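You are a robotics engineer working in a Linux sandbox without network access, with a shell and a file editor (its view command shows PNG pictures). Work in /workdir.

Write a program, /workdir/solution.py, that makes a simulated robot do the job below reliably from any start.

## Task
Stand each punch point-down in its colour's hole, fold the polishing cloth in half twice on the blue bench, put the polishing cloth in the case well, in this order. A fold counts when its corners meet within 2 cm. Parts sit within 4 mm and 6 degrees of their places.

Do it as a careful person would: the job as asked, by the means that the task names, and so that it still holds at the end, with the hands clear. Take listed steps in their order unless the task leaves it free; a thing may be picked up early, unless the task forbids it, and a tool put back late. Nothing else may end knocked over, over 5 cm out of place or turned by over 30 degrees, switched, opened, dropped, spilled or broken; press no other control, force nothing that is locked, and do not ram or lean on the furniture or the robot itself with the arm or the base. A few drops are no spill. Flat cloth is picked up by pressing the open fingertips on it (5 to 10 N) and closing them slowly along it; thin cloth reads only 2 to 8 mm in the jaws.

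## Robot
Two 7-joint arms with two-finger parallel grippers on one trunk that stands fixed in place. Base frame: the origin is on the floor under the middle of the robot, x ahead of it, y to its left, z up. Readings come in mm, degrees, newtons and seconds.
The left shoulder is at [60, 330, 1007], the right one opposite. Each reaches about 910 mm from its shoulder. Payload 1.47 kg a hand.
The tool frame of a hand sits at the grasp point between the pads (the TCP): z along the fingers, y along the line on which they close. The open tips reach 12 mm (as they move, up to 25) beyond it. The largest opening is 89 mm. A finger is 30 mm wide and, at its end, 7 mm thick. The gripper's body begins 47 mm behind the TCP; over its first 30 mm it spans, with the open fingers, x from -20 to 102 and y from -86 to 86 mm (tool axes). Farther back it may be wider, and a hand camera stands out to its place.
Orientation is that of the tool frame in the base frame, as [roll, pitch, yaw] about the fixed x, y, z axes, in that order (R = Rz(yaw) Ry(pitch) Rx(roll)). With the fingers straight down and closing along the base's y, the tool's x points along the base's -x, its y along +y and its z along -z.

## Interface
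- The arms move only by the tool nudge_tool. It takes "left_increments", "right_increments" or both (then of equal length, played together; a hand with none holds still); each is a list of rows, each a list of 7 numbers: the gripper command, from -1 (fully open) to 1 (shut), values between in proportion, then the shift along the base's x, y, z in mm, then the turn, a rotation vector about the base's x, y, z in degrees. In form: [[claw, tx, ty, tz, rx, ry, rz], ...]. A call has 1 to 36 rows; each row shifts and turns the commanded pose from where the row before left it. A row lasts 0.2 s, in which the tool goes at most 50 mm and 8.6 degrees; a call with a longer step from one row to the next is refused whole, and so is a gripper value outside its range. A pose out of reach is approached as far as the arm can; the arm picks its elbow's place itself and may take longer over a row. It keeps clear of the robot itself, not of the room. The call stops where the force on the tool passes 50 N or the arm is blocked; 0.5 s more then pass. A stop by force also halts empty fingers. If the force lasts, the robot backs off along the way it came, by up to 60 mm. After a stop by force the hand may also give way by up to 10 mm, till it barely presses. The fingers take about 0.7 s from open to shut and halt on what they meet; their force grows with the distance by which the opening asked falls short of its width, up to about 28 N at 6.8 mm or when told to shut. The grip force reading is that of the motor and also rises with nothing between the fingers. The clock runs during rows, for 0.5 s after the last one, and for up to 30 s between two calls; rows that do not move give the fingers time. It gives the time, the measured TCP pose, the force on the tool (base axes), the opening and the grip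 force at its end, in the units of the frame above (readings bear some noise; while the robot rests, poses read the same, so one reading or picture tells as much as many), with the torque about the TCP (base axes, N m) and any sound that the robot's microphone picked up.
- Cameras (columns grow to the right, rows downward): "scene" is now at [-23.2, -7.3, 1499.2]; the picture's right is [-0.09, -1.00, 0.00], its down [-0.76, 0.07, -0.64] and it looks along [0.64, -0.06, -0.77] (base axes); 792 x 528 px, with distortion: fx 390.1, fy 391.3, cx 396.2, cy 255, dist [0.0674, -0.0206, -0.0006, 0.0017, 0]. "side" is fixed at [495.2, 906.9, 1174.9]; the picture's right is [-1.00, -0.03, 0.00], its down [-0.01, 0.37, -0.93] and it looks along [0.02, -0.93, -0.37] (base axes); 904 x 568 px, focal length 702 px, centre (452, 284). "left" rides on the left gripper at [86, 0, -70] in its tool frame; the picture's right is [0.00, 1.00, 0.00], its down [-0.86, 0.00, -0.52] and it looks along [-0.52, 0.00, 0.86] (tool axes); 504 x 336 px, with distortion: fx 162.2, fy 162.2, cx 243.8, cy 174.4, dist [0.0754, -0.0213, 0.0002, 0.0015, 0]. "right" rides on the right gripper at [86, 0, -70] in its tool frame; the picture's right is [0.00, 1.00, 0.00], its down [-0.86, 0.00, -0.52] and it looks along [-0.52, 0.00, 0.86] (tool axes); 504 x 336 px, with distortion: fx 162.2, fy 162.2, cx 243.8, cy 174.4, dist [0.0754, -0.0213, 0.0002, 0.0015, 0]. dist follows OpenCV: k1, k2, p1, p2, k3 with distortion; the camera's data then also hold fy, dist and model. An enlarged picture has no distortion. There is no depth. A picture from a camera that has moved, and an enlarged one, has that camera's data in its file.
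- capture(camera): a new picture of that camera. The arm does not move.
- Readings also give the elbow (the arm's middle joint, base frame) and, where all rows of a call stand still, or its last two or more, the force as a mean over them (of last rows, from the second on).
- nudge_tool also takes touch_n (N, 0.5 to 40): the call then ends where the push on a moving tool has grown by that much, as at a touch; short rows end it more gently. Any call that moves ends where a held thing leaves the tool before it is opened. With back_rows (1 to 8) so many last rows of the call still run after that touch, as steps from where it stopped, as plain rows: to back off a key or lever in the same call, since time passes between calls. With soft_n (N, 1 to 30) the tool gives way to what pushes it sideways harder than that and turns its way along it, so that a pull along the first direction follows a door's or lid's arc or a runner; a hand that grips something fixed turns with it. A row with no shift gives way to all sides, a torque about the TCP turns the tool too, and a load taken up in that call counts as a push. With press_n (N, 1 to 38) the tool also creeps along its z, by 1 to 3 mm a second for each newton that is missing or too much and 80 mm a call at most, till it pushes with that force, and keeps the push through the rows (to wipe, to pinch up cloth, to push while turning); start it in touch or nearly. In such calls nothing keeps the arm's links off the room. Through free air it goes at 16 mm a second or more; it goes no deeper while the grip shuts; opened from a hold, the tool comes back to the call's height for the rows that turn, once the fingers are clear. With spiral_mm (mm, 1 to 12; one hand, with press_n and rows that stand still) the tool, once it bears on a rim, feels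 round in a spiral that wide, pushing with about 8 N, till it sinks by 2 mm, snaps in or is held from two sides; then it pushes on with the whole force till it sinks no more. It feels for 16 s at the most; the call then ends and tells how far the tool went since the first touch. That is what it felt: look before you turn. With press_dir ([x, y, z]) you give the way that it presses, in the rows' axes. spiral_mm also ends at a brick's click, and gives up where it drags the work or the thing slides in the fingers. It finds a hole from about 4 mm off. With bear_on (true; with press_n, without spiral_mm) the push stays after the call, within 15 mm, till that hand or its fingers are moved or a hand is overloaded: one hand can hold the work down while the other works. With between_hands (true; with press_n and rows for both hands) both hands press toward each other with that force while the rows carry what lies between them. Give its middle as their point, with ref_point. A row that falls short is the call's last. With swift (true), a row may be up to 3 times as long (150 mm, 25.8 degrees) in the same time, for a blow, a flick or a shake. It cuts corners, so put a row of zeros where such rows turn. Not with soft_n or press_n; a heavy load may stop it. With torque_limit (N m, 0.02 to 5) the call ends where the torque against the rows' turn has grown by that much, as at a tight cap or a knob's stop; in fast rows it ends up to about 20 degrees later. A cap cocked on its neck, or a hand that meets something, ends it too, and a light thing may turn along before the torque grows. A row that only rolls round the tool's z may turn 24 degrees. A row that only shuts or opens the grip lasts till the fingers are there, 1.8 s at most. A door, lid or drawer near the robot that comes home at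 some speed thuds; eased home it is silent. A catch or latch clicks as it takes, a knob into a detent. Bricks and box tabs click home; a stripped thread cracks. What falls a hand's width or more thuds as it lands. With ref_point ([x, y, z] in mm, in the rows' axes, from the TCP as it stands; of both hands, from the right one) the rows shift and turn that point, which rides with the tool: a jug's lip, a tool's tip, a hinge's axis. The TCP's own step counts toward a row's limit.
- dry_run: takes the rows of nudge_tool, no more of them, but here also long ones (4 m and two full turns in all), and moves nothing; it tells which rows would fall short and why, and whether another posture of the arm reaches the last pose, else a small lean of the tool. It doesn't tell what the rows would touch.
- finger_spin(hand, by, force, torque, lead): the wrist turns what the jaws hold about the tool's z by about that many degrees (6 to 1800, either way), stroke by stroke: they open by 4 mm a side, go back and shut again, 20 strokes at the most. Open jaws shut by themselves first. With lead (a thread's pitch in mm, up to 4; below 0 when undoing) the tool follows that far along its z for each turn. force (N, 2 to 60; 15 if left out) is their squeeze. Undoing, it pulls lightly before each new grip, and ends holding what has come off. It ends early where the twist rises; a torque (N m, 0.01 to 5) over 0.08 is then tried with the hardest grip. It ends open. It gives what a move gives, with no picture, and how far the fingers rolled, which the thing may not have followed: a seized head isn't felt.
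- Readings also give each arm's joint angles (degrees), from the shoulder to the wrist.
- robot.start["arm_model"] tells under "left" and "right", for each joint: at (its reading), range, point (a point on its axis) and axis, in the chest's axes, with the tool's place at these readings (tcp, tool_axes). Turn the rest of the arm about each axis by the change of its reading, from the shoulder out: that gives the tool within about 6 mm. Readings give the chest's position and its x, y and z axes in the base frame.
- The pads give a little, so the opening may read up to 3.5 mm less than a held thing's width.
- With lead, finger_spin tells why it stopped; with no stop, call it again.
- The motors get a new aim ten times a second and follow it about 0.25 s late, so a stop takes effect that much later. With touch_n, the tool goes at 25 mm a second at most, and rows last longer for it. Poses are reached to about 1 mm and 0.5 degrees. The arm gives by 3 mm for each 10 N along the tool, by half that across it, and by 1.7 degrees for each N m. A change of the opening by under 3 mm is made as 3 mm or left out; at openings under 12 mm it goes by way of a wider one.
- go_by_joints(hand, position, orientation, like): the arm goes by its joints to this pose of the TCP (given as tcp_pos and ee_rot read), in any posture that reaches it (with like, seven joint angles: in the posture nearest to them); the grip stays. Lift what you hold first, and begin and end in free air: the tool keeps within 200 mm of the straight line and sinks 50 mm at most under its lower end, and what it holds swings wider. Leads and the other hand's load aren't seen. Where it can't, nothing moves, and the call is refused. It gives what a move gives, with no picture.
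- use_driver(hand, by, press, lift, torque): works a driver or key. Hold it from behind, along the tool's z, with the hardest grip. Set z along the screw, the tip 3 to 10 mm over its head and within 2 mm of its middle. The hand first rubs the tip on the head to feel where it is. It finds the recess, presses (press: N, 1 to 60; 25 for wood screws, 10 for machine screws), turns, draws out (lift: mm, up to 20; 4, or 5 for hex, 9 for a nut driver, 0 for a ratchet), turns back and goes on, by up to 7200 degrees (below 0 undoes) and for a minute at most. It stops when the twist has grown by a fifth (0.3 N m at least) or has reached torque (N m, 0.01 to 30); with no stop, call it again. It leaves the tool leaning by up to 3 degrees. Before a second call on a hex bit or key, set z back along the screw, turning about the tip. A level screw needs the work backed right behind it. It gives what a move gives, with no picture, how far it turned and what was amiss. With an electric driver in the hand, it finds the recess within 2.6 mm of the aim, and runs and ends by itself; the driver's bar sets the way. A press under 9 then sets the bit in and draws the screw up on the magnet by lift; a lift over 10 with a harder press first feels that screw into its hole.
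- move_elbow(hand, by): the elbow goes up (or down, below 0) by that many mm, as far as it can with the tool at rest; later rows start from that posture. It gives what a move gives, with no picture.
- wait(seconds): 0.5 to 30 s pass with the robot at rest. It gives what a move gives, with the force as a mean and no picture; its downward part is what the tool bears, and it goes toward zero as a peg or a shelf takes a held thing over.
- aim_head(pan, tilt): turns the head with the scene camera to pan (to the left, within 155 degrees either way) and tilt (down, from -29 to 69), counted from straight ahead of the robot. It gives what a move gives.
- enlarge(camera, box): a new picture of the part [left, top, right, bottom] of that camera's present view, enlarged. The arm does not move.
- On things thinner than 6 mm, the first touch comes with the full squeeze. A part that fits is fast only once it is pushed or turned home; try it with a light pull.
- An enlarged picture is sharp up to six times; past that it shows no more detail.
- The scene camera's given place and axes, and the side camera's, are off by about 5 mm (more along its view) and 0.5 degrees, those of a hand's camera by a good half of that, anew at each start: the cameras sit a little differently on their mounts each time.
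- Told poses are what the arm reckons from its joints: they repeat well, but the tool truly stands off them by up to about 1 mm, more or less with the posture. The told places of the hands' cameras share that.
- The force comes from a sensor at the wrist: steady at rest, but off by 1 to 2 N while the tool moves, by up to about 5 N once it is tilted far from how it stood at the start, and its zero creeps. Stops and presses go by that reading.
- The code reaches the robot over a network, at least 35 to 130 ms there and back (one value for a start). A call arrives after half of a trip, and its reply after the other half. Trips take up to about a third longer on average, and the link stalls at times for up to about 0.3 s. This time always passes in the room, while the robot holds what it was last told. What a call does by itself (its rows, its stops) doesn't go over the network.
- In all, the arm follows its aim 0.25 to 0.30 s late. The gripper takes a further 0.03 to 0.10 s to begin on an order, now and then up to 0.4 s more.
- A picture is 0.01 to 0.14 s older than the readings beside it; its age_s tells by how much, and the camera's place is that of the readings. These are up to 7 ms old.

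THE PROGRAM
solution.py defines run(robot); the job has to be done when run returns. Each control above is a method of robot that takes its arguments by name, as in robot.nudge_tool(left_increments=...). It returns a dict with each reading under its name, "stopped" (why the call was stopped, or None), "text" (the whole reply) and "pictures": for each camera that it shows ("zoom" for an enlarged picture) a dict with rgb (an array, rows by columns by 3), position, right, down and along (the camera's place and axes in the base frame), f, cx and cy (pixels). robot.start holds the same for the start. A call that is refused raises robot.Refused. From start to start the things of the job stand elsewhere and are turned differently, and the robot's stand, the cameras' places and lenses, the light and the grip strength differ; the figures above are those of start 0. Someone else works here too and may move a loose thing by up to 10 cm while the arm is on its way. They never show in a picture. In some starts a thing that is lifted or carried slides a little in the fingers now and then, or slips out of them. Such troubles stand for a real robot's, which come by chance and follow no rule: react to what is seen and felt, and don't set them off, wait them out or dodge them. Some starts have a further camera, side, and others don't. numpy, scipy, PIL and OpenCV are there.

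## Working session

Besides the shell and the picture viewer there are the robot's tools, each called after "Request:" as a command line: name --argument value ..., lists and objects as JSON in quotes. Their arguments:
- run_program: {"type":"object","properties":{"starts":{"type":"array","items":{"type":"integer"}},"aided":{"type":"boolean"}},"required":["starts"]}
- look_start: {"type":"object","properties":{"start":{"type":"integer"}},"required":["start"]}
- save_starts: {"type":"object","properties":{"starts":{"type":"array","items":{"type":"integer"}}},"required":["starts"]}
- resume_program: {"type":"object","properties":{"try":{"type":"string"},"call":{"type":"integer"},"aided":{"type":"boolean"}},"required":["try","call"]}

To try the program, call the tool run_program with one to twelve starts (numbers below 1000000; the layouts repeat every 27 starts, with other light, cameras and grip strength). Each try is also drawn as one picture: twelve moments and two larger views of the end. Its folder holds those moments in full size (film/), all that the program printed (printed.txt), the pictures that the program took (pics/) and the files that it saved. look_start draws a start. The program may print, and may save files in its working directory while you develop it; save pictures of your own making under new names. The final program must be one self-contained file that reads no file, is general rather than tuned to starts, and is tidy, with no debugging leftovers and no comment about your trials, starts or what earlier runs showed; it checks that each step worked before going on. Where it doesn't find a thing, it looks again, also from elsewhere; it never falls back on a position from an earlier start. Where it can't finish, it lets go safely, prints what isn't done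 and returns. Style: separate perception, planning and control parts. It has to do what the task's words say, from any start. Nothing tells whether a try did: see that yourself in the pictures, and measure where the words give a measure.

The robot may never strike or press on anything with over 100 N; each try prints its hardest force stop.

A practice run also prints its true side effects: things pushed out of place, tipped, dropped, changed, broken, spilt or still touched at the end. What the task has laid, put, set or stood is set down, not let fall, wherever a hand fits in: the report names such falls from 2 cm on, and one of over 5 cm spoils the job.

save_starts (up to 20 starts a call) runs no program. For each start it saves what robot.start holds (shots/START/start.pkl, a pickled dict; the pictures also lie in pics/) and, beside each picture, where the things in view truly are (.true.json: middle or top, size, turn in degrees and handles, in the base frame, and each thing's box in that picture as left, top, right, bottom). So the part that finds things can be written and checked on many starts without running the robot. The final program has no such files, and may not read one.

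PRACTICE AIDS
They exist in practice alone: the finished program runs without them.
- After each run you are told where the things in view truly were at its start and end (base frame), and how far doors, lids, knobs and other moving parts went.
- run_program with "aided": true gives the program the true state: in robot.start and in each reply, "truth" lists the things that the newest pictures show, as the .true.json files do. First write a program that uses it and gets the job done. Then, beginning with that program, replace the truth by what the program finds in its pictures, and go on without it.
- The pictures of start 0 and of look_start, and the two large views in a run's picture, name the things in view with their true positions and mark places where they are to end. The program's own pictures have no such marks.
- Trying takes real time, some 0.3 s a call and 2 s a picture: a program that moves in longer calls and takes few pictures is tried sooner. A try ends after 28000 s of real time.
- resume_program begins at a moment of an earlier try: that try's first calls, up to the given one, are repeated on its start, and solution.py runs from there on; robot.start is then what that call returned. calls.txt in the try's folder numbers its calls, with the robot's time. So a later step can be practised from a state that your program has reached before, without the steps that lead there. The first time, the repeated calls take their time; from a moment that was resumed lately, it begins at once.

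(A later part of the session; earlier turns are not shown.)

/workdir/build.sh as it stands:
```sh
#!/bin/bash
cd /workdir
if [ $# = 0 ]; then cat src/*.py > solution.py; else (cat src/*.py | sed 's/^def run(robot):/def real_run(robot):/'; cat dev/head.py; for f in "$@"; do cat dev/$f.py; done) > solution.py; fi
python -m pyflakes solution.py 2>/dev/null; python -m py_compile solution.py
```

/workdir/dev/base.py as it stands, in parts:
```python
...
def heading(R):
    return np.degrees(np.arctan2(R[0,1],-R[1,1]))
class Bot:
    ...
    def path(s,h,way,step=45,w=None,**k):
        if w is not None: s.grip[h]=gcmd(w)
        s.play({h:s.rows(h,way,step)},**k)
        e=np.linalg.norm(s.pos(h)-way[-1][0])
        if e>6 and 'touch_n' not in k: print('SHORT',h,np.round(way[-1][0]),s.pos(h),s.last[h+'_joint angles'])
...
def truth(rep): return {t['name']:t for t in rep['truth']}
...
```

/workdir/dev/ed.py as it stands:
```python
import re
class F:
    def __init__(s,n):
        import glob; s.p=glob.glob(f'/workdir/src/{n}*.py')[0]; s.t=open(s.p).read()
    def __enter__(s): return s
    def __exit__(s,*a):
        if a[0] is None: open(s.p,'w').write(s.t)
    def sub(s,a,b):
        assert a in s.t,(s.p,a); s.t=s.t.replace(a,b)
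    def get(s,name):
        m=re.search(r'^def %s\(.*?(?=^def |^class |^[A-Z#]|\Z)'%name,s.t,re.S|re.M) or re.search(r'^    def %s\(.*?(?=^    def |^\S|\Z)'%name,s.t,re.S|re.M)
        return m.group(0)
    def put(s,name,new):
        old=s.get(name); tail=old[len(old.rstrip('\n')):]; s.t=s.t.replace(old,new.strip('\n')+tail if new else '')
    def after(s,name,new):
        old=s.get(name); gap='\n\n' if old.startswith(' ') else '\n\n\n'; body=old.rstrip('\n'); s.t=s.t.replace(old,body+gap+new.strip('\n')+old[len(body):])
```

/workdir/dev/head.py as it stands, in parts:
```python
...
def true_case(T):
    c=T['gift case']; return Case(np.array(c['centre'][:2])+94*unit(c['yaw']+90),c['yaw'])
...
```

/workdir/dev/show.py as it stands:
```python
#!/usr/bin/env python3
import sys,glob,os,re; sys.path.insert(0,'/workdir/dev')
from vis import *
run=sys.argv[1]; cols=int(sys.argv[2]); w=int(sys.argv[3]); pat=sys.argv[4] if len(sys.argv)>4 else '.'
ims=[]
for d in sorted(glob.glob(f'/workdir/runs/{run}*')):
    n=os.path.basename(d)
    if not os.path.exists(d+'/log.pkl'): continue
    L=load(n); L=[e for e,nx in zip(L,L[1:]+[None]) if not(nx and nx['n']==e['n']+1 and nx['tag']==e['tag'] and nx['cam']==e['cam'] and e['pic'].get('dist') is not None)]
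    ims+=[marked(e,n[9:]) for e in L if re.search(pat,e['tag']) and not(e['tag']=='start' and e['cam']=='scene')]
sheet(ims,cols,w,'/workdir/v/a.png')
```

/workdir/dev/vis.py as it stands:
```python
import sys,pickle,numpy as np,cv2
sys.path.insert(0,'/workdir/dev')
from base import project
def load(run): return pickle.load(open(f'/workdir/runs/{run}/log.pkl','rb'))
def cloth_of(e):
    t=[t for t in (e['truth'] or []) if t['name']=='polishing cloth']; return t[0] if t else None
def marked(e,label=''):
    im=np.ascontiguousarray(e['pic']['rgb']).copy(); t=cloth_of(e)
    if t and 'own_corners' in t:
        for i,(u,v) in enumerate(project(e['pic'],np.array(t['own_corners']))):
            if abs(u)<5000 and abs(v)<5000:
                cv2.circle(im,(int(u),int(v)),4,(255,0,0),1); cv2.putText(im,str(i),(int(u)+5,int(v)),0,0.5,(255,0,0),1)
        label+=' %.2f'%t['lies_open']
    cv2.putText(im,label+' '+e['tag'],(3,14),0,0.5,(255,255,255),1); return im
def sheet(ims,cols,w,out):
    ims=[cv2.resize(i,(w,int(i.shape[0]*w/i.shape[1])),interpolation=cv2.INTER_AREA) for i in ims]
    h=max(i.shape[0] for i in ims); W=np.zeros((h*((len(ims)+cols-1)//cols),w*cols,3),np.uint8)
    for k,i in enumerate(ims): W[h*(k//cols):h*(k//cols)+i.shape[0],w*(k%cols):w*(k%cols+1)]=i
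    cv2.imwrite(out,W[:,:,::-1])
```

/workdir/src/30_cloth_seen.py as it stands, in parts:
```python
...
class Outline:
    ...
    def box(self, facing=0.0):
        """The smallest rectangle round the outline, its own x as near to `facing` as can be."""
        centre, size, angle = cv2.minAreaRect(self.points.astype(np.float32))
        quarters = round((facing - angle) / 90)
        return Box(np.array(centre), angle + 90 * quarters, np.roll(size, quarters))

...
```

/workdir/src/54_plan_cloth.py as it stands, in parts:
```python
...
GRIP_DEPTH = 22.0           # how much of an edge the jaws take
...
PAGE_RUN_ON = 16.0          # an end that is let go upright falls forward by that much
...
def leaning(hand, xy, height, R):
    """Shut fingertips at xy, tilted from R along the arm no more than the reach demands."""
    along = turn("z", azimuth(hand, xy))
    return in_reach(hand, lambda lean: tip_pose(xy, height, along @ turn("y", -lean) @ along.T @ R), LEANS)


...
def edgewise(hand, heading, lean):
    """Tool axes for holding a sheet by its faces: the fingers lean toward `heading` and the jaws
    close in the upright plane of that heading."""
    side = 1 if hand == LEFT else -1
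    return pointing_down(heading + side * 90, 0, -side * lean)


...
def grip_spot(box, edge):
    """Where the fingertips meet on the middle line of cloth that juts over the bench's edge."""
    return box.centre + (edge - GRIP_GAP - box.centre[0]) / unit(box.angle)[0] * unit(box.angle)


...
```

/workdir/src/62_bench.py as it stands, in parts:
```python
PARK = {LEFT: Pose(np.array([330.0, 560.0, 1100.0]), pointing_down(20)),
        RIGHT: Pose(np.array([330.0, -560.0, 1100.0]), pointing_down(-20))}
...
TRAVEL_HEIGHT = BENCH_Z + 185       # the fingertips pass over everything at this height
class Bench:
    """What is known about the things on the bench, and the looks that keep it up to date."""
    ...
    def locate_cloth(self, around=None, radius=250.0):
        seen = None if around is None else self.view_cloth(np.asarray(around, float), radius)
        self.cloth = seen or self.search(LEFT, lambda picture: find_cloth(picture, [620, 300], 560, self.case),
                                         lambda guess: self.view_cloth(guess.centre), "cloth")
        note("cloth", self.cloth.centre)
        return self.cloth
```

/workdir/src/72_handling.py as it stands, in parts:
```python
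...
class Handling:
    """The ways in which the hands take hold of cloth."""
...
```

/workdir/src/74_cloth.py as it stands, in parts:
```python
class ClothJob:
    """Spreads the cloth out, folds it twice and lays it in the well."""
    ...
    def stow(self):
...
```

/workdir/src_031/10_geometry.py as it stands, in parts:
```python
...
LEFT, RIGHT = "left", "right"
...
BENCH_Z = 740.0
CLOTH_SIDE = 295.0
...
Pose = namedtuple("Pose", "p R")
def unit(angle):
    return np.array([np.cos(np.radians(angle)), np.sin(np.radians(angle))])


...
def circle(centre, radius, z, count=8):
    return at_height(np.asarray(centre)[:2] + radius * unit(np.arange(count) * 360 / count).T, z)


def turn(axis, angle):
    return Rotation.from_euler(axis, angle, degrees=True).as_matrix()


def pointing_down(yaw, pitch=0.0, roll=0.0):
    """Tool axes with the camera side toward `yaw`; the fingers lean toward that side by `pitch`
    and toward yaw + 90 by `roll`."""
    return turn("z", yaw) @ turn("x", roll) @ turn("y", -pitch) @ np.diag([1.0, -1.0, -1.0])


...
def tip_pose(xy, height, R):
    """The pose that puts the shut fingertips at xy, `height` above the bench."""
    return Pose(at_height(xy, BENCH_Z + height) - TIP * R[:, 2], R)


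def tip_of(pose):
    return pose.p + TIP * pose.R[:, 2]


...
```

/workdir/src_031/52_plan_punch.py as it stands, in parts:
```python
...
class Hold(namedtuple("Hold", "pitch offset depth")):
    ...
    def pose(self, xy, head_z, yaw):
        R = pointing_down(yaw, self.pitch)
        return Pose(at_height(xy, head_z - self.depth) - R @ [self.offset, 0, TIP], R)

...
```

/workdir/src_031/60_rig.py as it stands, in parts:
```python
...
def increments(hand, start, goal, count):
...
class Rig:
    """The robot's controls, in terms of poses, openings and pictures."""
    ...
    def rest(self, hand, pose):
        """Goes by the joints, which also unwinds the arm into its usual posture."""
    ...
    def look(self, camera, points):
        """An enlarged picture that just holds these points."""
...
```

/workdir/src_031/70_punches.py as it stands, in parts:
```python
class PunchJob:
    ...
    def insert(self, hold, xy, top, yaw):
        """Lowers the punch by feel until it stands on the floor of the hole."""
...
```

View /workdir/v/a.png

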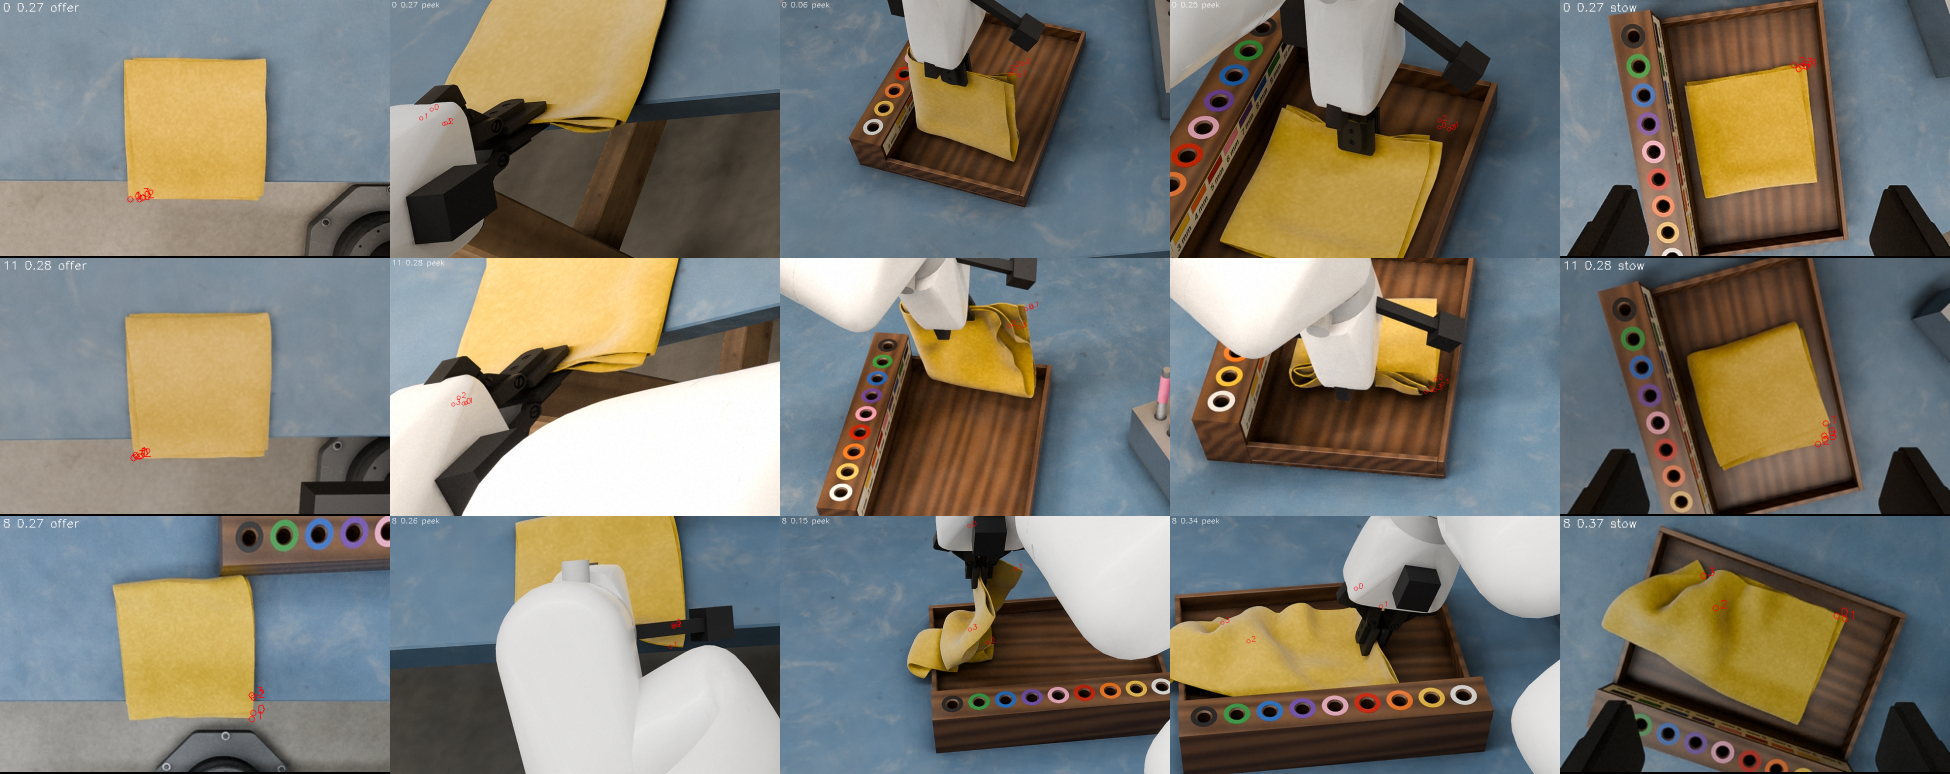

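Request:
resume_program --try "046_start0" --call 64 --aided true

```text
start 0: the program ran to its end; ended at 131 s after 5 calls; force stops 0; side effects: none; picture: runs/047_start0/film.png
truly, at the start (base frame, mm): gift case middle [584.0, 55.0, 771.0], turned -21.0 degrees; white grip punch middle [702.0, -238.0, 802.0], turned -95.0 degrees; yellow grip punch middle [579.0, -226.0, 804.0], turned -95.0 degrees; orange grip punch middle [764.0, -243.0, 806.0], turned -95.0 degrees; red grip punch middle [641.0, -232.0, 808.0], turned -95.0 degrees; pink grip punch middle [795.0, -246.0, 810.0], turned -95.0 degrees; purple grip punch middle [548.0, -223.0, 812.0], turned -95.0 degrees; blue grip punch middle [672.0, -235.0, 814.0], turned -95.0 degrees; green grip punch middle [734.0, -241.0, 816.0], turned -95.0 degrees; black grip punch middle [610.0, -229.0, 818.0], turned -95.0 degrees; polishing cloth middle [578.0, 357.0, 756.0], its own corners [[617.0, 404.0, 741.0], [651.0, 302.0, 760.0], [620.0, 237.0, 741.0], [488.0, 411.0, 741.0]], 36% lying open; blue bench top [755.0, 150.0, 740.0], turned -90.0 degrees; case well top [577.0, 37.0, 746.0], turned -21.0 degrees
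truly, at the end (base frame, mm): gift case middle [584.0, 55.0, 771.0], turned -21.0 degrees; white grip punch middle [702.0, -238.0, 802.0], turned -95.0 degrees; yellow grip punch middle [579.0, -226.0, 804.0], turned -95.0 degrees; orange grip punch middle [764.0, -243.0, 806.0], turned -95.0 degrees; red grip punch middle [641.0, -232.0, 808.0], turned -95.0 degrees; pink grip punch middle [795.0, -246.0, 810.0], turned -95.0 degrees; purple grip punch middle [548.0, -223.0, 812.0], turned -95.0 degrees; blue grip punch middle [672.0, -235.0, 814.0], turned -95.0 degrees; green grip punch middle [734.0, -241.0, 816.0], turned -95.0 degrees; black grip punch middle [610.0, -229.0, 818.0], turned -95.0 degrees; polishing cloth middle [553.0, 452.0, 741.0], its own corners [[516.0, 253.0, 741.0], [345.0, 490.0, 741.0], [593.0, 650.0, 741.0], [762.0, 413.0, 741.0]], 99% lying open; blue bench top [755.0, 150.0, 740.0], turned -90.0 degrees; case well top [577.0, 37.0, 746.0], turned -21.0 degrees
600.0499874095718 605.1398703739592 [423.7 233.9 967.4] [17.0, 34.4, 57.3, 96.4, -70.0, 52.6, 78.0] [228.0, -233.0, 1232.9] [305.9, 308.0, 1172.8]
right hand would fall short: row 1, 2, 3, 4, 5, 6 (row 1: the arm would meet the other arm; short by 25.0 mm and 2.0 degrees; no clear posture reaches the last pose from here; it does with the tool turned by [18.0, 12.0, 21.0] degrees about the base axes)
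right hand would fall short: row 1, 2, 3, 4, 5, 6 (row 1: the arm would meet the other arm; short by 32.0 mm and 2.0 degrees; another posture of the arm reaches the last pose)
.6, -45.0, 82.3, 36.1, 63.7, -4.8]
left_elbow: [305.9, 308.0, 1172.8]
right_tcp_pos: [423.0, 234.8, 967.7]
right_ee_rot: [179.9, -36.0, 25.0]
right_contact_force: [-0.1, 0.9, 1.1]
right_moment: [-0.11, 0.09, -0.08]
right_gripper_width: 88.8
right_finger_force: 0.1
right_joint angles: [17.2, 34.5, 57.2, 96.3, -70.0, 52.7, 78.1]
right_elbow: [228.0, -232.0, 1232.1]
right hand out of reach, approached as far as the arm can: row 1 (row 1: the arm would meet the other arm; short by 37.0 mm and 3.0 degrees)
right joints allow a turn about the tool's z of: [100.0, -170.0]
chest position: [0.1, -0.2, 1006.8]
chest axes: [[1.0, 0.0, 0.0], [0.0, 1.0, 0.0], [0.0, 0.0, 1.0]]
head pan, tilt: [-5.3, 50.1]
sim 130.7 real 7 calls 5
```

```bash
cd /workdir; cat dev/d1.py; python - <<'E'
import sys; sys.path.insert(0,'/workdir/dev')
from ed import F
with F('62') as f:
    f.sub('''            return Pose(pose.p + [0, 0, max(0.0, TRAVEL_HEIGHT + extra - tip_of(pose)[2])], pose.R)
''','''            return leaning(hand, tip_of(pose), max(TRAVEL_HEIGHT + extra, tip_of(pose)[2]) - BENCH_Z, pose.R)
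''')
    f.sub('''rig.state["text"][:200] if not stopped else stopped[:70])''','''[l for l in rig.state["text"].split("\\n") if "reach" in l] if not stopped else stopped[:70])''')
with F('54') as f:
    f.put('page_turn','''
def page_turn(grip, heading, to_far_end):
    """Poses that carry the strip's near end, held at `grip`, up over the middle and down onto its far end.
    The way up leaves the strip slack, so that it is not drawn along."""
    span = 2 * to_far_end - CLOTH_SIDE - PAGE_RUN_ON
    stations = [(20, 38, 38), (52, 80, 20), (120, 112, 0), (0.72 * span, 98, -8), (0.93 * span, 50, -10), (span, 14, -10)]
    return [leaning(LEFT, grip + along * unit(heading), height, edgewise(LEFT, heading, lean))
            for along, height, lean in stations]
''')
    f.put('lay_way','''
def lay_way(hand, case, heading, flip):
    """Poses that lower the folded cloth, held by an edge, into the well and lay it down with its free
    end toward `heading`; with a flip of 180 degrees it comes to lie on its other face."""
    hanging = CLOTH_SIDE / 2 - GRIP_DEPTH
    stations = [(hanging + 10, 290, 0), (hanging + 10, hanging + 25, 0), (hanging - 8, hanging - 4, 5),
                (75, 78, 12), (22, 32, 15), (0, 18, 15)]
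    axes = [edgewise(hand, heading, lean) @ turn("z", flip) for _, _, lean in stations]
    return [leaning(hand, case.well + (along - hanging + CLOTH_SIDE / 4) * unit(heading) + GRIP_ASIDE * R[:2, 0], height, R)
            for (along, height, _), R in zip(stations, axes)]
''')
    f.sub("GRIP_GAP =","GRIP_ASIDE = 40.0           # the folded cloth is held that far off its middle, next to its loose corners\nGRIP_GAP =")
with F('74') as f:
    f.sub("        grip = grip_spot(square, bench.edge)\n","        grip = grip_spot(square, bench.edge) + GRIP_ASIDE * edgewise(hand, square.angle, 0)[:2, 0]\n")
E
cat > dev/r6.py <<'E'
def probe(S,rig):
    for xe in (282,332,432):
      for cam in (90,-90):
        out=''
        for y in (-40,20,80,140,200,260):
            best='-'
            for lean in (48,40,32):
                R=pointing_down(cam,0,-np.sign(cam)*lean); ok=True
                ways=[tip_pose([xe-56,y],190,R),Pose(tip_pose([xe-56,y],-24,R).p+[25,0,25],R),tip_pose([xe-8,y],2,R)]
                rows=[]; at=rig.pose(RIGHT)
                for g in ways: rows+=[[0,*map(float,r)] for r in increments(RIGHT,at,g,5)]; at=g
                if 'every row' in S.dry_run(right_increments=rows)['text']: best=str(lean); break
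            out+=' %d:%s'%(y,best)
        print(xe,cam,out)
def trial(S):
    rig=Rig(S); b=Bench(rig); H=Handling(rig); rig.look('scene',circle([600,300],400,740)); b.case=true_case(S.truth); b.edge=S.truth['blue bench']['top'][0]-425
    J=ClothJob(rig,b); J.offer=lambda lane,facing:b.locate_cloth([b.edge+60,600],150).box()
    J.stow()
    rig.rest(LEFT,PARK[LEFT]); probe(S,rig)
E
./build.sh ch r6
```

```text
import re
def dry(S,rig,hand,poses,op=0):
    rows=[]; at=rig.pose(hand)
    for g in poses:
        n=max(1,int(np.ceil(rows_needed(hand,at,g,60)/2))); rows+=[[jaw_command(op),*map(float,r)] for r in increments(hand,at,g,n)]; at=g
    t=S.dry_run(**{hand+'_increments':rows})['text']
    if 'every row' in t: return 'ok   '
    m=re.search(r'short by ([\d.]+)',t); return ('B' if 'body' in t else 'A' if 'other arm' in t else 'J')+'%-4d'%float(m.group(1))
def trial(S):
    rig=Rig(S); rig.rest(RIGHT,PARK[RIGHT]); rig.rest(LEFT,PARK[LEFT])
    Y=(-100,-20,60,130,200,270); print('             ',Y)
    for xe in (282,332,382):
      for lean in (32,45):
        for psi in (0,15,30):
            out=[]
            for y in Y:
                W=[tip_pose(np.array([xe-9.,y])-back*unit(psi),h,edgewise(RIGHT,psi,lean)) for back,h in((0,230),(10,110),(25,25),(0,4))]
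                out.append(dry(S,rig,RIGHT,W,80))
            print(xe,lean,'%2d'%psi,' '.join(out))
```

Request:
resume_program --try "046_start11" --call 125 --aided true

```text
start 11: the program ran to its end; ended at 276 s after 89 calls; force stops 0; side effects: none; picture: runs/048_start11/film.png
truly, at the start (base frame, mm): gift case middle [682.0, -45.0, 771.0], turned -19.0 degrees; white grip punch middle [537.0, -319.0, 802.0], turned -79.0 degrees; yellow grip punch middle [415.0, -343.0, 804.0], turned -79.0 degrees; orange grip punch middle [598.0, -307.0, 806.0], turned -79.0 degrees; red grip punch middle [476.0, -331.0, 808.0], turned -79.0 degrees; pink grip punch middle [628.0, -300.0, 810.0], turned -79.0 degrees; purple grip punch middle [385.0, -350.0, 812.0], turned -79.0 degrees; blue grip punch middle [507.0, -325.0, 814.0], turned -79.0 degrees; green grip punch middle [567.0, -313.0, 816.0], turned -79.0 degrees; black grip punch middle [446.0, -337.0, 818.0], turned -79.0 degrees; polishing cloth middle [444.0, 318.0, 754.0], its own corners [[483.0, 384.0, 741.0], [532.0, 310.0, 741.0], [490.0, 206.0, 741.0], [294.0, 366.0, 741.0]], 42% lying open; blue bench top [655.0, 50.0, 740.0], turned -90.0 degrees; case well top [676.0, -63.0, 746.0], turned -19.0 degrees
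truly, at the end (base frame, mm): gift case middle [682.0, -45.0, 771.0], turned -19.0 degrees; white grip punch middle [537.0, -319.0, 802.0], turned -79.0 degrees; yellow grip punch middle [415.0, -343.0, 804.0], turned -79.0 degrees; orange grip punch middle [598.0, -307.0, 806.0], turned -79.0 degrees; red grip punch middle [476.0, -331.0, 808.0], turned -79.0 degrees; pink grip punch middle [628.0, -300.0, 810.0], turned -79.0 degrees; purple grip punch middle [385.0, -350.0, 812.0], turned -79.0 degrees; blue grip punch middle [507.0, -325.0, 814.0], turned -79.0 degrees; green grip punch middle [567.0, -313.0, 816.0], turned -79.0 degrees; black grip punch middle [446.0, -337.0, 818.0], turned -79.0 degrees; polishing cloth middle [661.0, -91.0, 758.0], its own corners [[718.0, -151.0, 751.0], [716.0, -156.0, 747.0], [717.0, -139.0, 759.0], [716.0, -150.0, 753.0]], 17% lying open; blue bench top [655.0, 50.0, 740.0], turned -90.0 degrees; case well top [676.0, -63.0, 746.0], turned -19.0 degrees; tempering block middle [507.0, -325.0, 771.0], turned 11.0 degrees
#2 240 lay left [161.0, 0.0, 9.7, 41.3, 310.4]
#5 241 cloth [286.3, 595.9] | open 0.28 top 13 d [2, 4, 5, 6, 8, 8] 211,668,-2 213,669,-3 212,664,3 210,671,1 
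#8 249  hold (5.2, 22.1)
#14 259 cloth over | open 0.08 top 172 d [3, 7, 8, 8, 9, 15] 575,-103,169 577,-110,166 575,-96,171 573,-104,171 
#17 262 cloth laid | open 0.15 top 51 d [4, 8, 9, 10, 11, 17] 697,-142,44 701,-150,43 697,-134,44 694,-143,47 
#22 270 cloth well [675.8, -63.0] | open 0.17 top 45 d [3, 7, 8, 13, 14, 21] 718,-151,11 716,-156,7 717,-139,19 716,-150,13 [661.0, -91.0, 758.0]
282 90  -40:40 20:40 80:40 140:40 200:- 260:-
282 -90  -40:40 20:40 80:32 140:- 200:- 260:-
332 90  -40:48 20:48 80:48 140:48 200:- 260:-
332 -90  -40:48 20:48 80:32 140:32 200:- 260:-
432 90  -40:48 20:48 80:48 140:48 200:48 260:48
432 -90  -40:48 20:48 80:48 140:48 200:48 260:48
sim 272.3 real 169 calls 89
```

```bash
cd /workdir; python dev/show.py 048_start11 4 480 'peek|stow'
```

```text
(no output)
```

View /workdir/v/a.png

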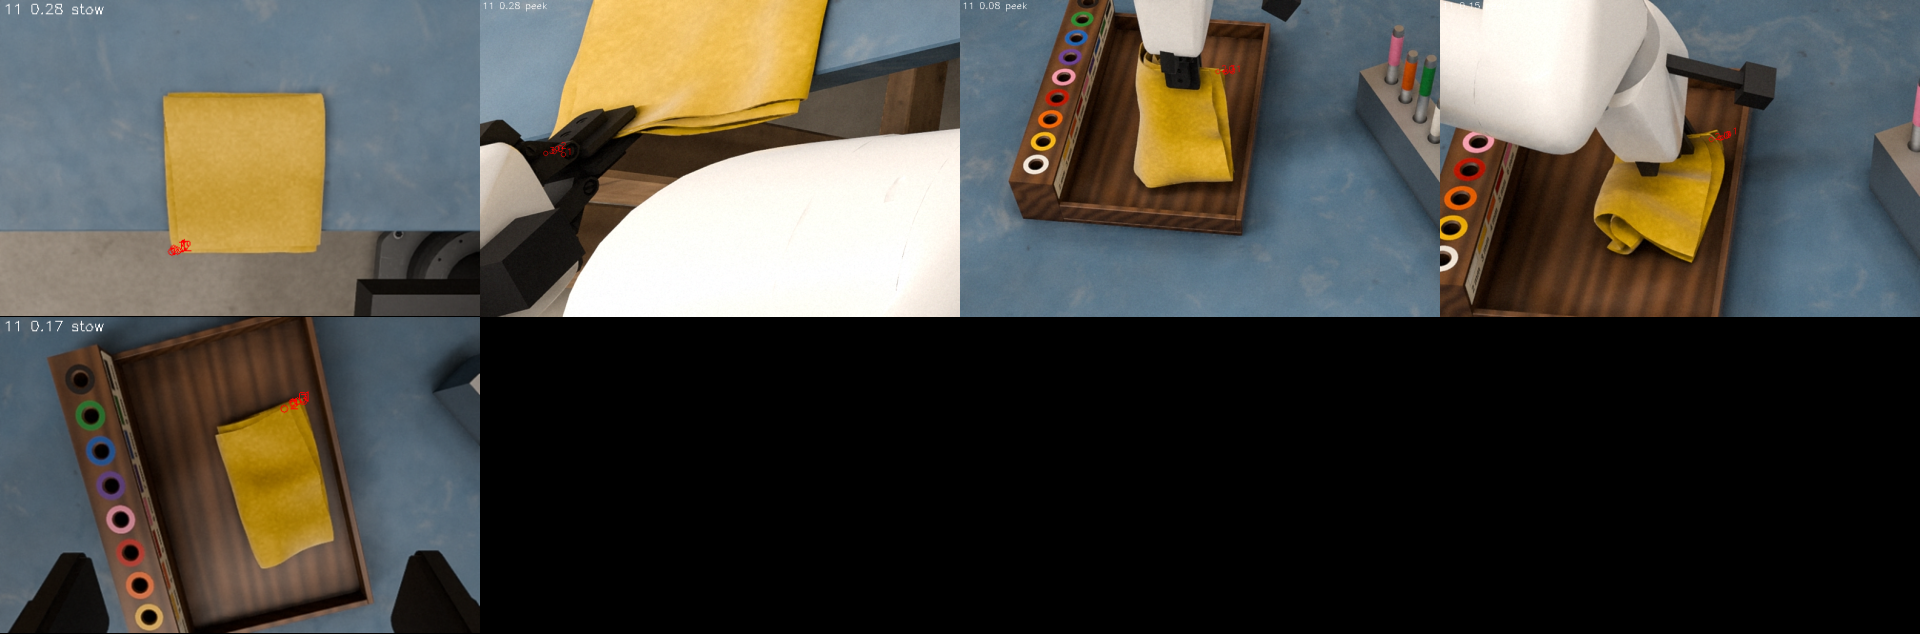

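```bash
cd /workdir; python - <<'E'
import sys; sys.path.insert(0,'/workdir/dev')
from ed import F
with F('54') as f:
    f.put('lay_way','''
def lay_way(hand, case, heading, flip):
    """Poses that lower the folded cloth, held by an edge, into the well and lay it down with its free
    end toward `heading`; with a flip of 180 degrees it comes to lie on its other face."""
    hanging = CLOTH_SIDE / 2 - GRIP_DEPTH
    stations = [(hanging + 10, 290, 0), (hanging + 10, hanging + 25, 0), (hanging - 8, hanging - 4, 5),
                (75, 78, 12), (22, 32, 15), (0, 18, 15)]
    return [leaning(hand, case.well + (along - hanging + CLOTH_SIDE / 4) * unit(heading), height,
                    edgewise(heading, lean) @ turn("z", flip)) for along, height, lean in stations]
''')
    f.sub("GRIP_ASIDE = 40.0           # the folded cloth is held that far off its middle, next to its loose corners\n","")
    f.put('edgewise','''
def edgewise(heading, lean):
    """Tool axes for holding a sheet by its faces: the fingers lean toward `heading` and the jaws
    close in the upright plane of that heading."""
    return pointing_down(heading + 90, 0, -lean)
''')
    f.t=f.t.replace("edgewise(hand, ","edgewise(").replace("edgewise(LEFT, ","edgewise(")
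    f.sub("GRIP_LEAN = {LEFT: 48.0, RIGHT: 32.0}","GRIP_LEAN = {LEFT: 48.0, RIGHT: 44.0}")
with F('74') as f:
    f.sub(" + GRIP_ASIDE * edgewise(hand, square.angle, 0)[:2, 0]","")
    f.sub("90 if self.crease is None else self.crease","0")
E
cat > dev/r6.py <<'E'
def trial(S):
    rig=Rig(S); b=Bench(rig); H=Handling(rig); rig.look('scene',circle([600,300],400,740)); b.case=true_case(S.truth); b.edge=S.truth['blue bench']['top'][0]-424
    J=ClothJob(rig,b); b.locate_cloth([b.edge+200,600],150)
    J.stow()
E
./build.sh ch r6
```

```text
(no output)
```

Request:
resume_program --try "046_start11" --call 118 --aided true

```text
start 11: the program ran to its end; ended at 267 s after 28 calls; force stops 0; side effects: none; picture: runs/049_start11/film.png
truly, at the start (base frame, mm): gift case middle [682.0, -45.0, 771.0], turned -19.0 degrees; white grip punch middle [537.0, -319.0, 802.0], turned -79.0 degrees; yellow grip punch middle [415.0, -343.0, 804.0], turned -79.0 degrees; orange grip punch middle [598.0, -307.0, 806.0], turned -79.0 degrees; red grip punch middle [476.0, -331.0, 808.0], turned -79.0 degrees; pink grip punch middle [628.0, -300.0, 810.0], turned -79.0 degrees; purple grip punch middle [385.0, -350.0, 812.0], turned -79.0 degrees; blue grip punch middle [507.0, -325.0, 814.0], turned -79.0 degrees; green grip punch middle [567.0, -313.0, 816.0], turned -79.0 degrees; black grip punch middle [446.0, -337.0, 818.0], turned -79.0 degrees; polishing cloth middle [444.0, 318.0, 754.0], its own corners [[483.0, 384.0, 741.0], [532.0, 310.0, 741.0], [490.0, 206.0, 741.0], [294.0, 366.0, 741.0]], 42% lying open; blue bench top [655.0, 50.0, 740.0], turned -90.0 degrees; case well top [676.0, -63.0, 746.0], turned -19.0 degrees
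truly, at the end (base frame, mm): gift case middle [682.0, -45.0, 771.0], turned -19.0 degrees; white grip punch middle [537.0, -319.0, 802.0], turned -79.0 degrees; yellow grip punch middle [415.0, -343.0, 804.0], turned -79.0 degrees; orange grip punch middle [598.0, -307.0, 806.0], turned -79.0 degrees; red grip punch middle [476.0, -331.0, 808.0], turned -79.0 degrees; pink grip punch middle [628.0, -300.0, 810.0], turned -79.0 degrees; purple grip punch middle [385.0, -350.0, 812.0], turned -79.0 degrees; blue grip punch middle [507.0, -325.0, 814.0], turned -79.0 degrees; green grip punch middle [567.0, -313.0, 816.0], turned -79.0 degrees; black grip punch middle [446.0, -337.0, 818.0], turned -79.0 degrees; polishing cloth middle [671.0, -64.0, 750.0], its own corners [[722.0, -151.0, 749.0], [721.0, -151.0, 751.0], [709.0, -145.0, 747.0], [715.0, -150.0, 748.0]], 27% lying open; blue bench top [655.0, 50.0, 740.0], turned -90.0 degrees; case well top [676.0, -63.0, 746.0], turned -19.0 degrees; tempering block middle [507.0, -325.0, 771.0], turned 11.0 degrees
#5 229 cloth [432.5, 594.8] | open 0.28 top 14 d [2, 5, 5, 6, 7, 8] 499,669,2 500,667,1 495,668,6 503,670,4 
#5 229 lay left [-19.0, 180.0, 6.4, 28.4, 309.4]
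#11 239 cloth [284.0, 600.8] | open 0.28 top 14 d [2, 4, 5, 7, 8, 9] 352,675,2 353,673,1 347,673,6 355,676,4 
#14 247  hold (6.4, 21.6)
#20 257 cloth over | open 0.10 top 177 d [8, 12, 16, 17, 20, 28] 725,-156,27 734,-166,35 716,-144,35 718,-155,30 
#23 260 cloth laid | open 0.24 top 43 d [2, 8, 8, 8, 14, 15] 723,-151,9 722,-150,11 709,-145,7 715,-150,8 
#28 267 cloth well [675.8, -63.0] | open 0.27 top 28 d [2, 7, 7, 8, 14, 14] 722,-151,9 721,-151,11 709,-145,7 715,-150,8 [671.0, -64.0, 750.0]
sim 266.6 real 128 calls 28
```

Request:
resume_program --try "046_start0" --call 116 --aided true

```text
start 0: the program ran to its end; ended at 266 s after 28 calls; force stops 0; side effects: none; picture: runs/050_start0/film.png
truly, at the start (base frame, mm): gift case middle [584.0, 55.0, 771.0], turned -21.0 degrees; white grip punch middle [702.0, -238.0, 802.0], turned -95.0 degrees; yellow grip punch middle [579.0, -226.0, 804.0], turned -95.0 degrees; orange grip punch middle [764.0, -243.0, 806.0], turned -95.0 degrees; red grip punch middle [641.0, -232.0, 808.0], turned -95.0 degrees; pink grip punch middle [795.0, -246.0, 810.0], turned -95.0 degrees; purple grip punch middle [548.0, -223.0, 812.0], turned -95.0 degrees; blue grip punch middle [672.0, -235.0, 814.0], turned -95.0 degrees; green grip punch middle [734.0, -241.0, 816.0], turned -95.0 degrees; black grip punch middle [610.0, -229.0, 818.0], turned -95.0 degrees; polishing cloth middle [578.0, 357.0, 756.0], its own corners [[617.0, 404.0, 741.0], [651.0, 302.0, 760.0], [620.0, 237.0, 741.0], [488.0, 411.0, 741.0]], 36% lying open; blue bench top [755.0, 150.0, 740.0], turned -90.0 degrees; case well top [577.0, 37.0, 746.0], turned -21.0 degrees
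truly, at the end (base frame, mm): gift case middle [584.0, 55.0, 771.0], turned -21.0 degrees; white grip punch middle [702.0, -238.0, 802.0], turned -95.0 degrees; yellow grip punch middle [579.0, -226.0, 804.0], turned -95.0 degrees; orange grip punch middle [764.0, -243.0, 806.0], turned -95.0 degrees; red grip punch middle [641.0, -232.0, 808.0], turned -95.0 degrees; pink grip punch middle [795.0, -246.0, 810.0], turned -95.0 degrees; purple grip punch middle [548.0, -223.0, 812.0], turned -95.0 degrees; blue grip punch middle [672.0, -235.0, 814.0], turned -95.0 degrees; green grip punch middle [734.0, -241.0, 816.0], turned -95.0 degrees; black grip punch middle [610.0, -229.0, 818.0], turned -95.0 degrees; polishing cloth middle [587.0, 33.0, 751.0], its own corners [[496.0, -5.0, 751.0], [493.0, -1.0, 750.0], [497.0, -2.0, 748.0], [506.0, -14.0, 747.0]], 26% lying open; blue bench top [755.0, 150.0, 740.0], turned -90.0 degrees; case well top [577.0, 37.0, 746.0], turned -21.0 degrees; tempering block middle [672.0, -235.0, 771.0], turned -5.0 degrees
#5 229 cloth [544.7, 600.5] | open 0.28 top 14 d [5, 6, 9, 10, 11, 16] 616,664,6 625,665,1 609,668,2 614,667,1 
#5 229 lay left [159.0, 0.0, 1.0, 25.0, 73.3]
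#11 238 cloth [386.6, 596.5] | open 0.26 top 14 d [4, 5, 7, 10, 10, 15] 454,666,5 463,667,2 448,669,2 453,667,1 
#14 246  hold (5.2, 28.3)
#20 256 cloth over | open 0.07 top 174 d [6, 10, 11, 12, 14, 16] 471,11,27 473,12,15 478,10,18 482,3,24 
#23 259 cloth laid | open 0.23 top 43 d [4, 6, 6, 15, 15, 20] 497,-5,11 493,-1,10 498,-3,8 507,-15,7 
#28 266 cloth well [577.2, 37.3] | open 0.26 top 27 d [4, 5, 5, 14, 15, 19] 496,-5,11 493,-1,10 497,-2,8 506,-14,7 [587.0, 33.0, 751.0]
sim 265.8 real 137 calls 28
```

Request:
resume_program --try "046_start8" --call 118 --aided true

```text
start 8: the program ran to its end; ended at 283 s after 36 calls; force stops 0; side effects: none; picture: runs/051_start8/film.png
truly, at the start (base frame, mm): gift case middle [686.0, -80.0, 771.0], turned 92.0 degrees; white grip punch middle [738.0, -380.0, 802.0], turned -80.0 degrees; yellow grip punch middle [615.0, -401.0, 804.0], turned -80.0 degrees; orange grip punch middle [799.0, -369.0, 806.0], turned -80.0 degrees; red grip punch middle [677.0, -390.0, 808.0], turned -80.0 degrees; pink grip punch middle [829.0, -364.0, 810.0], turned -80.0 degrees; purple grip punch middle [585.0, -406.0, 812.0], turned -80.0 degrees; blue grip punch middle [707.0, -385.0, 814.0], turned -80.0 degrees; green grip punch middle [768.0, -374.0, 816.0], turned -80.0 degrees; black grip punch middle [646.0, -395.0, 818.0], turned -80.0 degrees; polishing cloth middle [677.0, 242.0, 758.0], its own corners [[698.0, 310.0, 741.0], [770.0, 245.0, 741.0], [744.0, 148.0, 744.0], [597.0, 285.0, 741.0]], 35% lying open; blue bench top [855.0, 50.0, 740.0], turned -90.0 degrees; case well top [705.0, -79.0, 746.0], turned 92.0 degrees; tempering block middle [707.0, -385.0, 771.0], turned 10.0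 degrees
truly, at the end (base frame, mm): gift case middle [686.0, -80.0, 771.0], turned 92.0 degrees; white grip punch middle [738.0, -380.0, 802.0], turned -80.0 degrees; yellow grip punch middle [615.0, -401.0, 804.0], turned -80.0 degrees; orange grip punch middle [799.0, -369.0, 806.0], turned -80.0 degrees; red grip punch middle [677.0, -390.0, 808.0], turned -80.0 degrees; pink grip punch middle [829.0, -364.0, 810.0], turned -80.0 degrees; purple grip punch middle [585.0, -406.0, 812.0], turned -80.0 degrees; blue grip punch middle [707.0, -385.0, 814.0], turned -80.0 degrees; green grip punch middle [768.0, -374.0, 816.0], turned -80.0 degrees; black grip punch middle [646.0, -395.0, 818.0], turned -80.0 degrees; polishing cloth middle [704.0, -101.0, 753.0], its own corners [[775.0, -77.0, 747.0], [767.0, -17.0, 747.0], [762.0, -35.0, 749.0], [763.0, -28.0, 749.0]], 26% lying open; blue bench top [855.0, 50.0, 740.0], turned -90.0 degrees; case well top [705.0, -79.0, 746.0], turned 92.0 degrees; tempering block middle [707.0, -385.0, 771.0], turned 10.0 degrees
#5 230 cloth [637.2, 595.5] | open 0.28 top 18 d [9, 9, 13, 18, 20, 27] 701,663,9 717,661,1 690,664,2 697,659,2 
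#5 230 lay right [92.0, 180.0, 10.8, 28.1, 133.9]
#11 241 cloth [487.9, 202.0] | open 0.27 top 9 d [8, 8, 12, 19, 20, 27] 546,273,9 563,272,1 536,273,2 543,270,2 
#17 251 cloth [485.3, 91.6] | open 0.27 top 9 d [8, 9, 12, 20, 20, 28] 541,163,9 559,162,1 531,163,2 539,159,2 
#21 265  hold (14.5, 24.1)
#27 273 cloth over | open 0.09 top 185 d [6, 27, 38, 40, 42, 43] 789,-13,62 786,-7,36 766,17,61 763,21,57 
#30 276 cloth laid | open 0.21 top 47 d [7, 12, 19, 44, 51, 61] [7, 7, 9, 9] 
#36 283 cloth well [705.0, -79.3] | open 0.26 top 33 d [7, 12, 19, 44, 50, 61] [7, 7, 9, 9] [704.0, -101.0, 753.0]
sim 283.1 real 152 calls 36
```

```bash
cd /workdir; cat > dev/stowpics.py <<'E'
import sys; sys.path.insert(0,'/workdir/dev')
from vis import *
ims=[]
for r in sys.argv[1:]:
    L=load(r); k=[i for i,e in enumerate(L) if e['tag']=='peek'][0]; ims+=([marked(e,r[9:]) for e in L[k-1:] if e['pic'].get('dist') is None])[:5]
sheet(ims,5,390,'/workdir/v/a.png')
E
python dev/stowpics.py 049_start11 050_start0 051_start8
```

```text
(no output)
```

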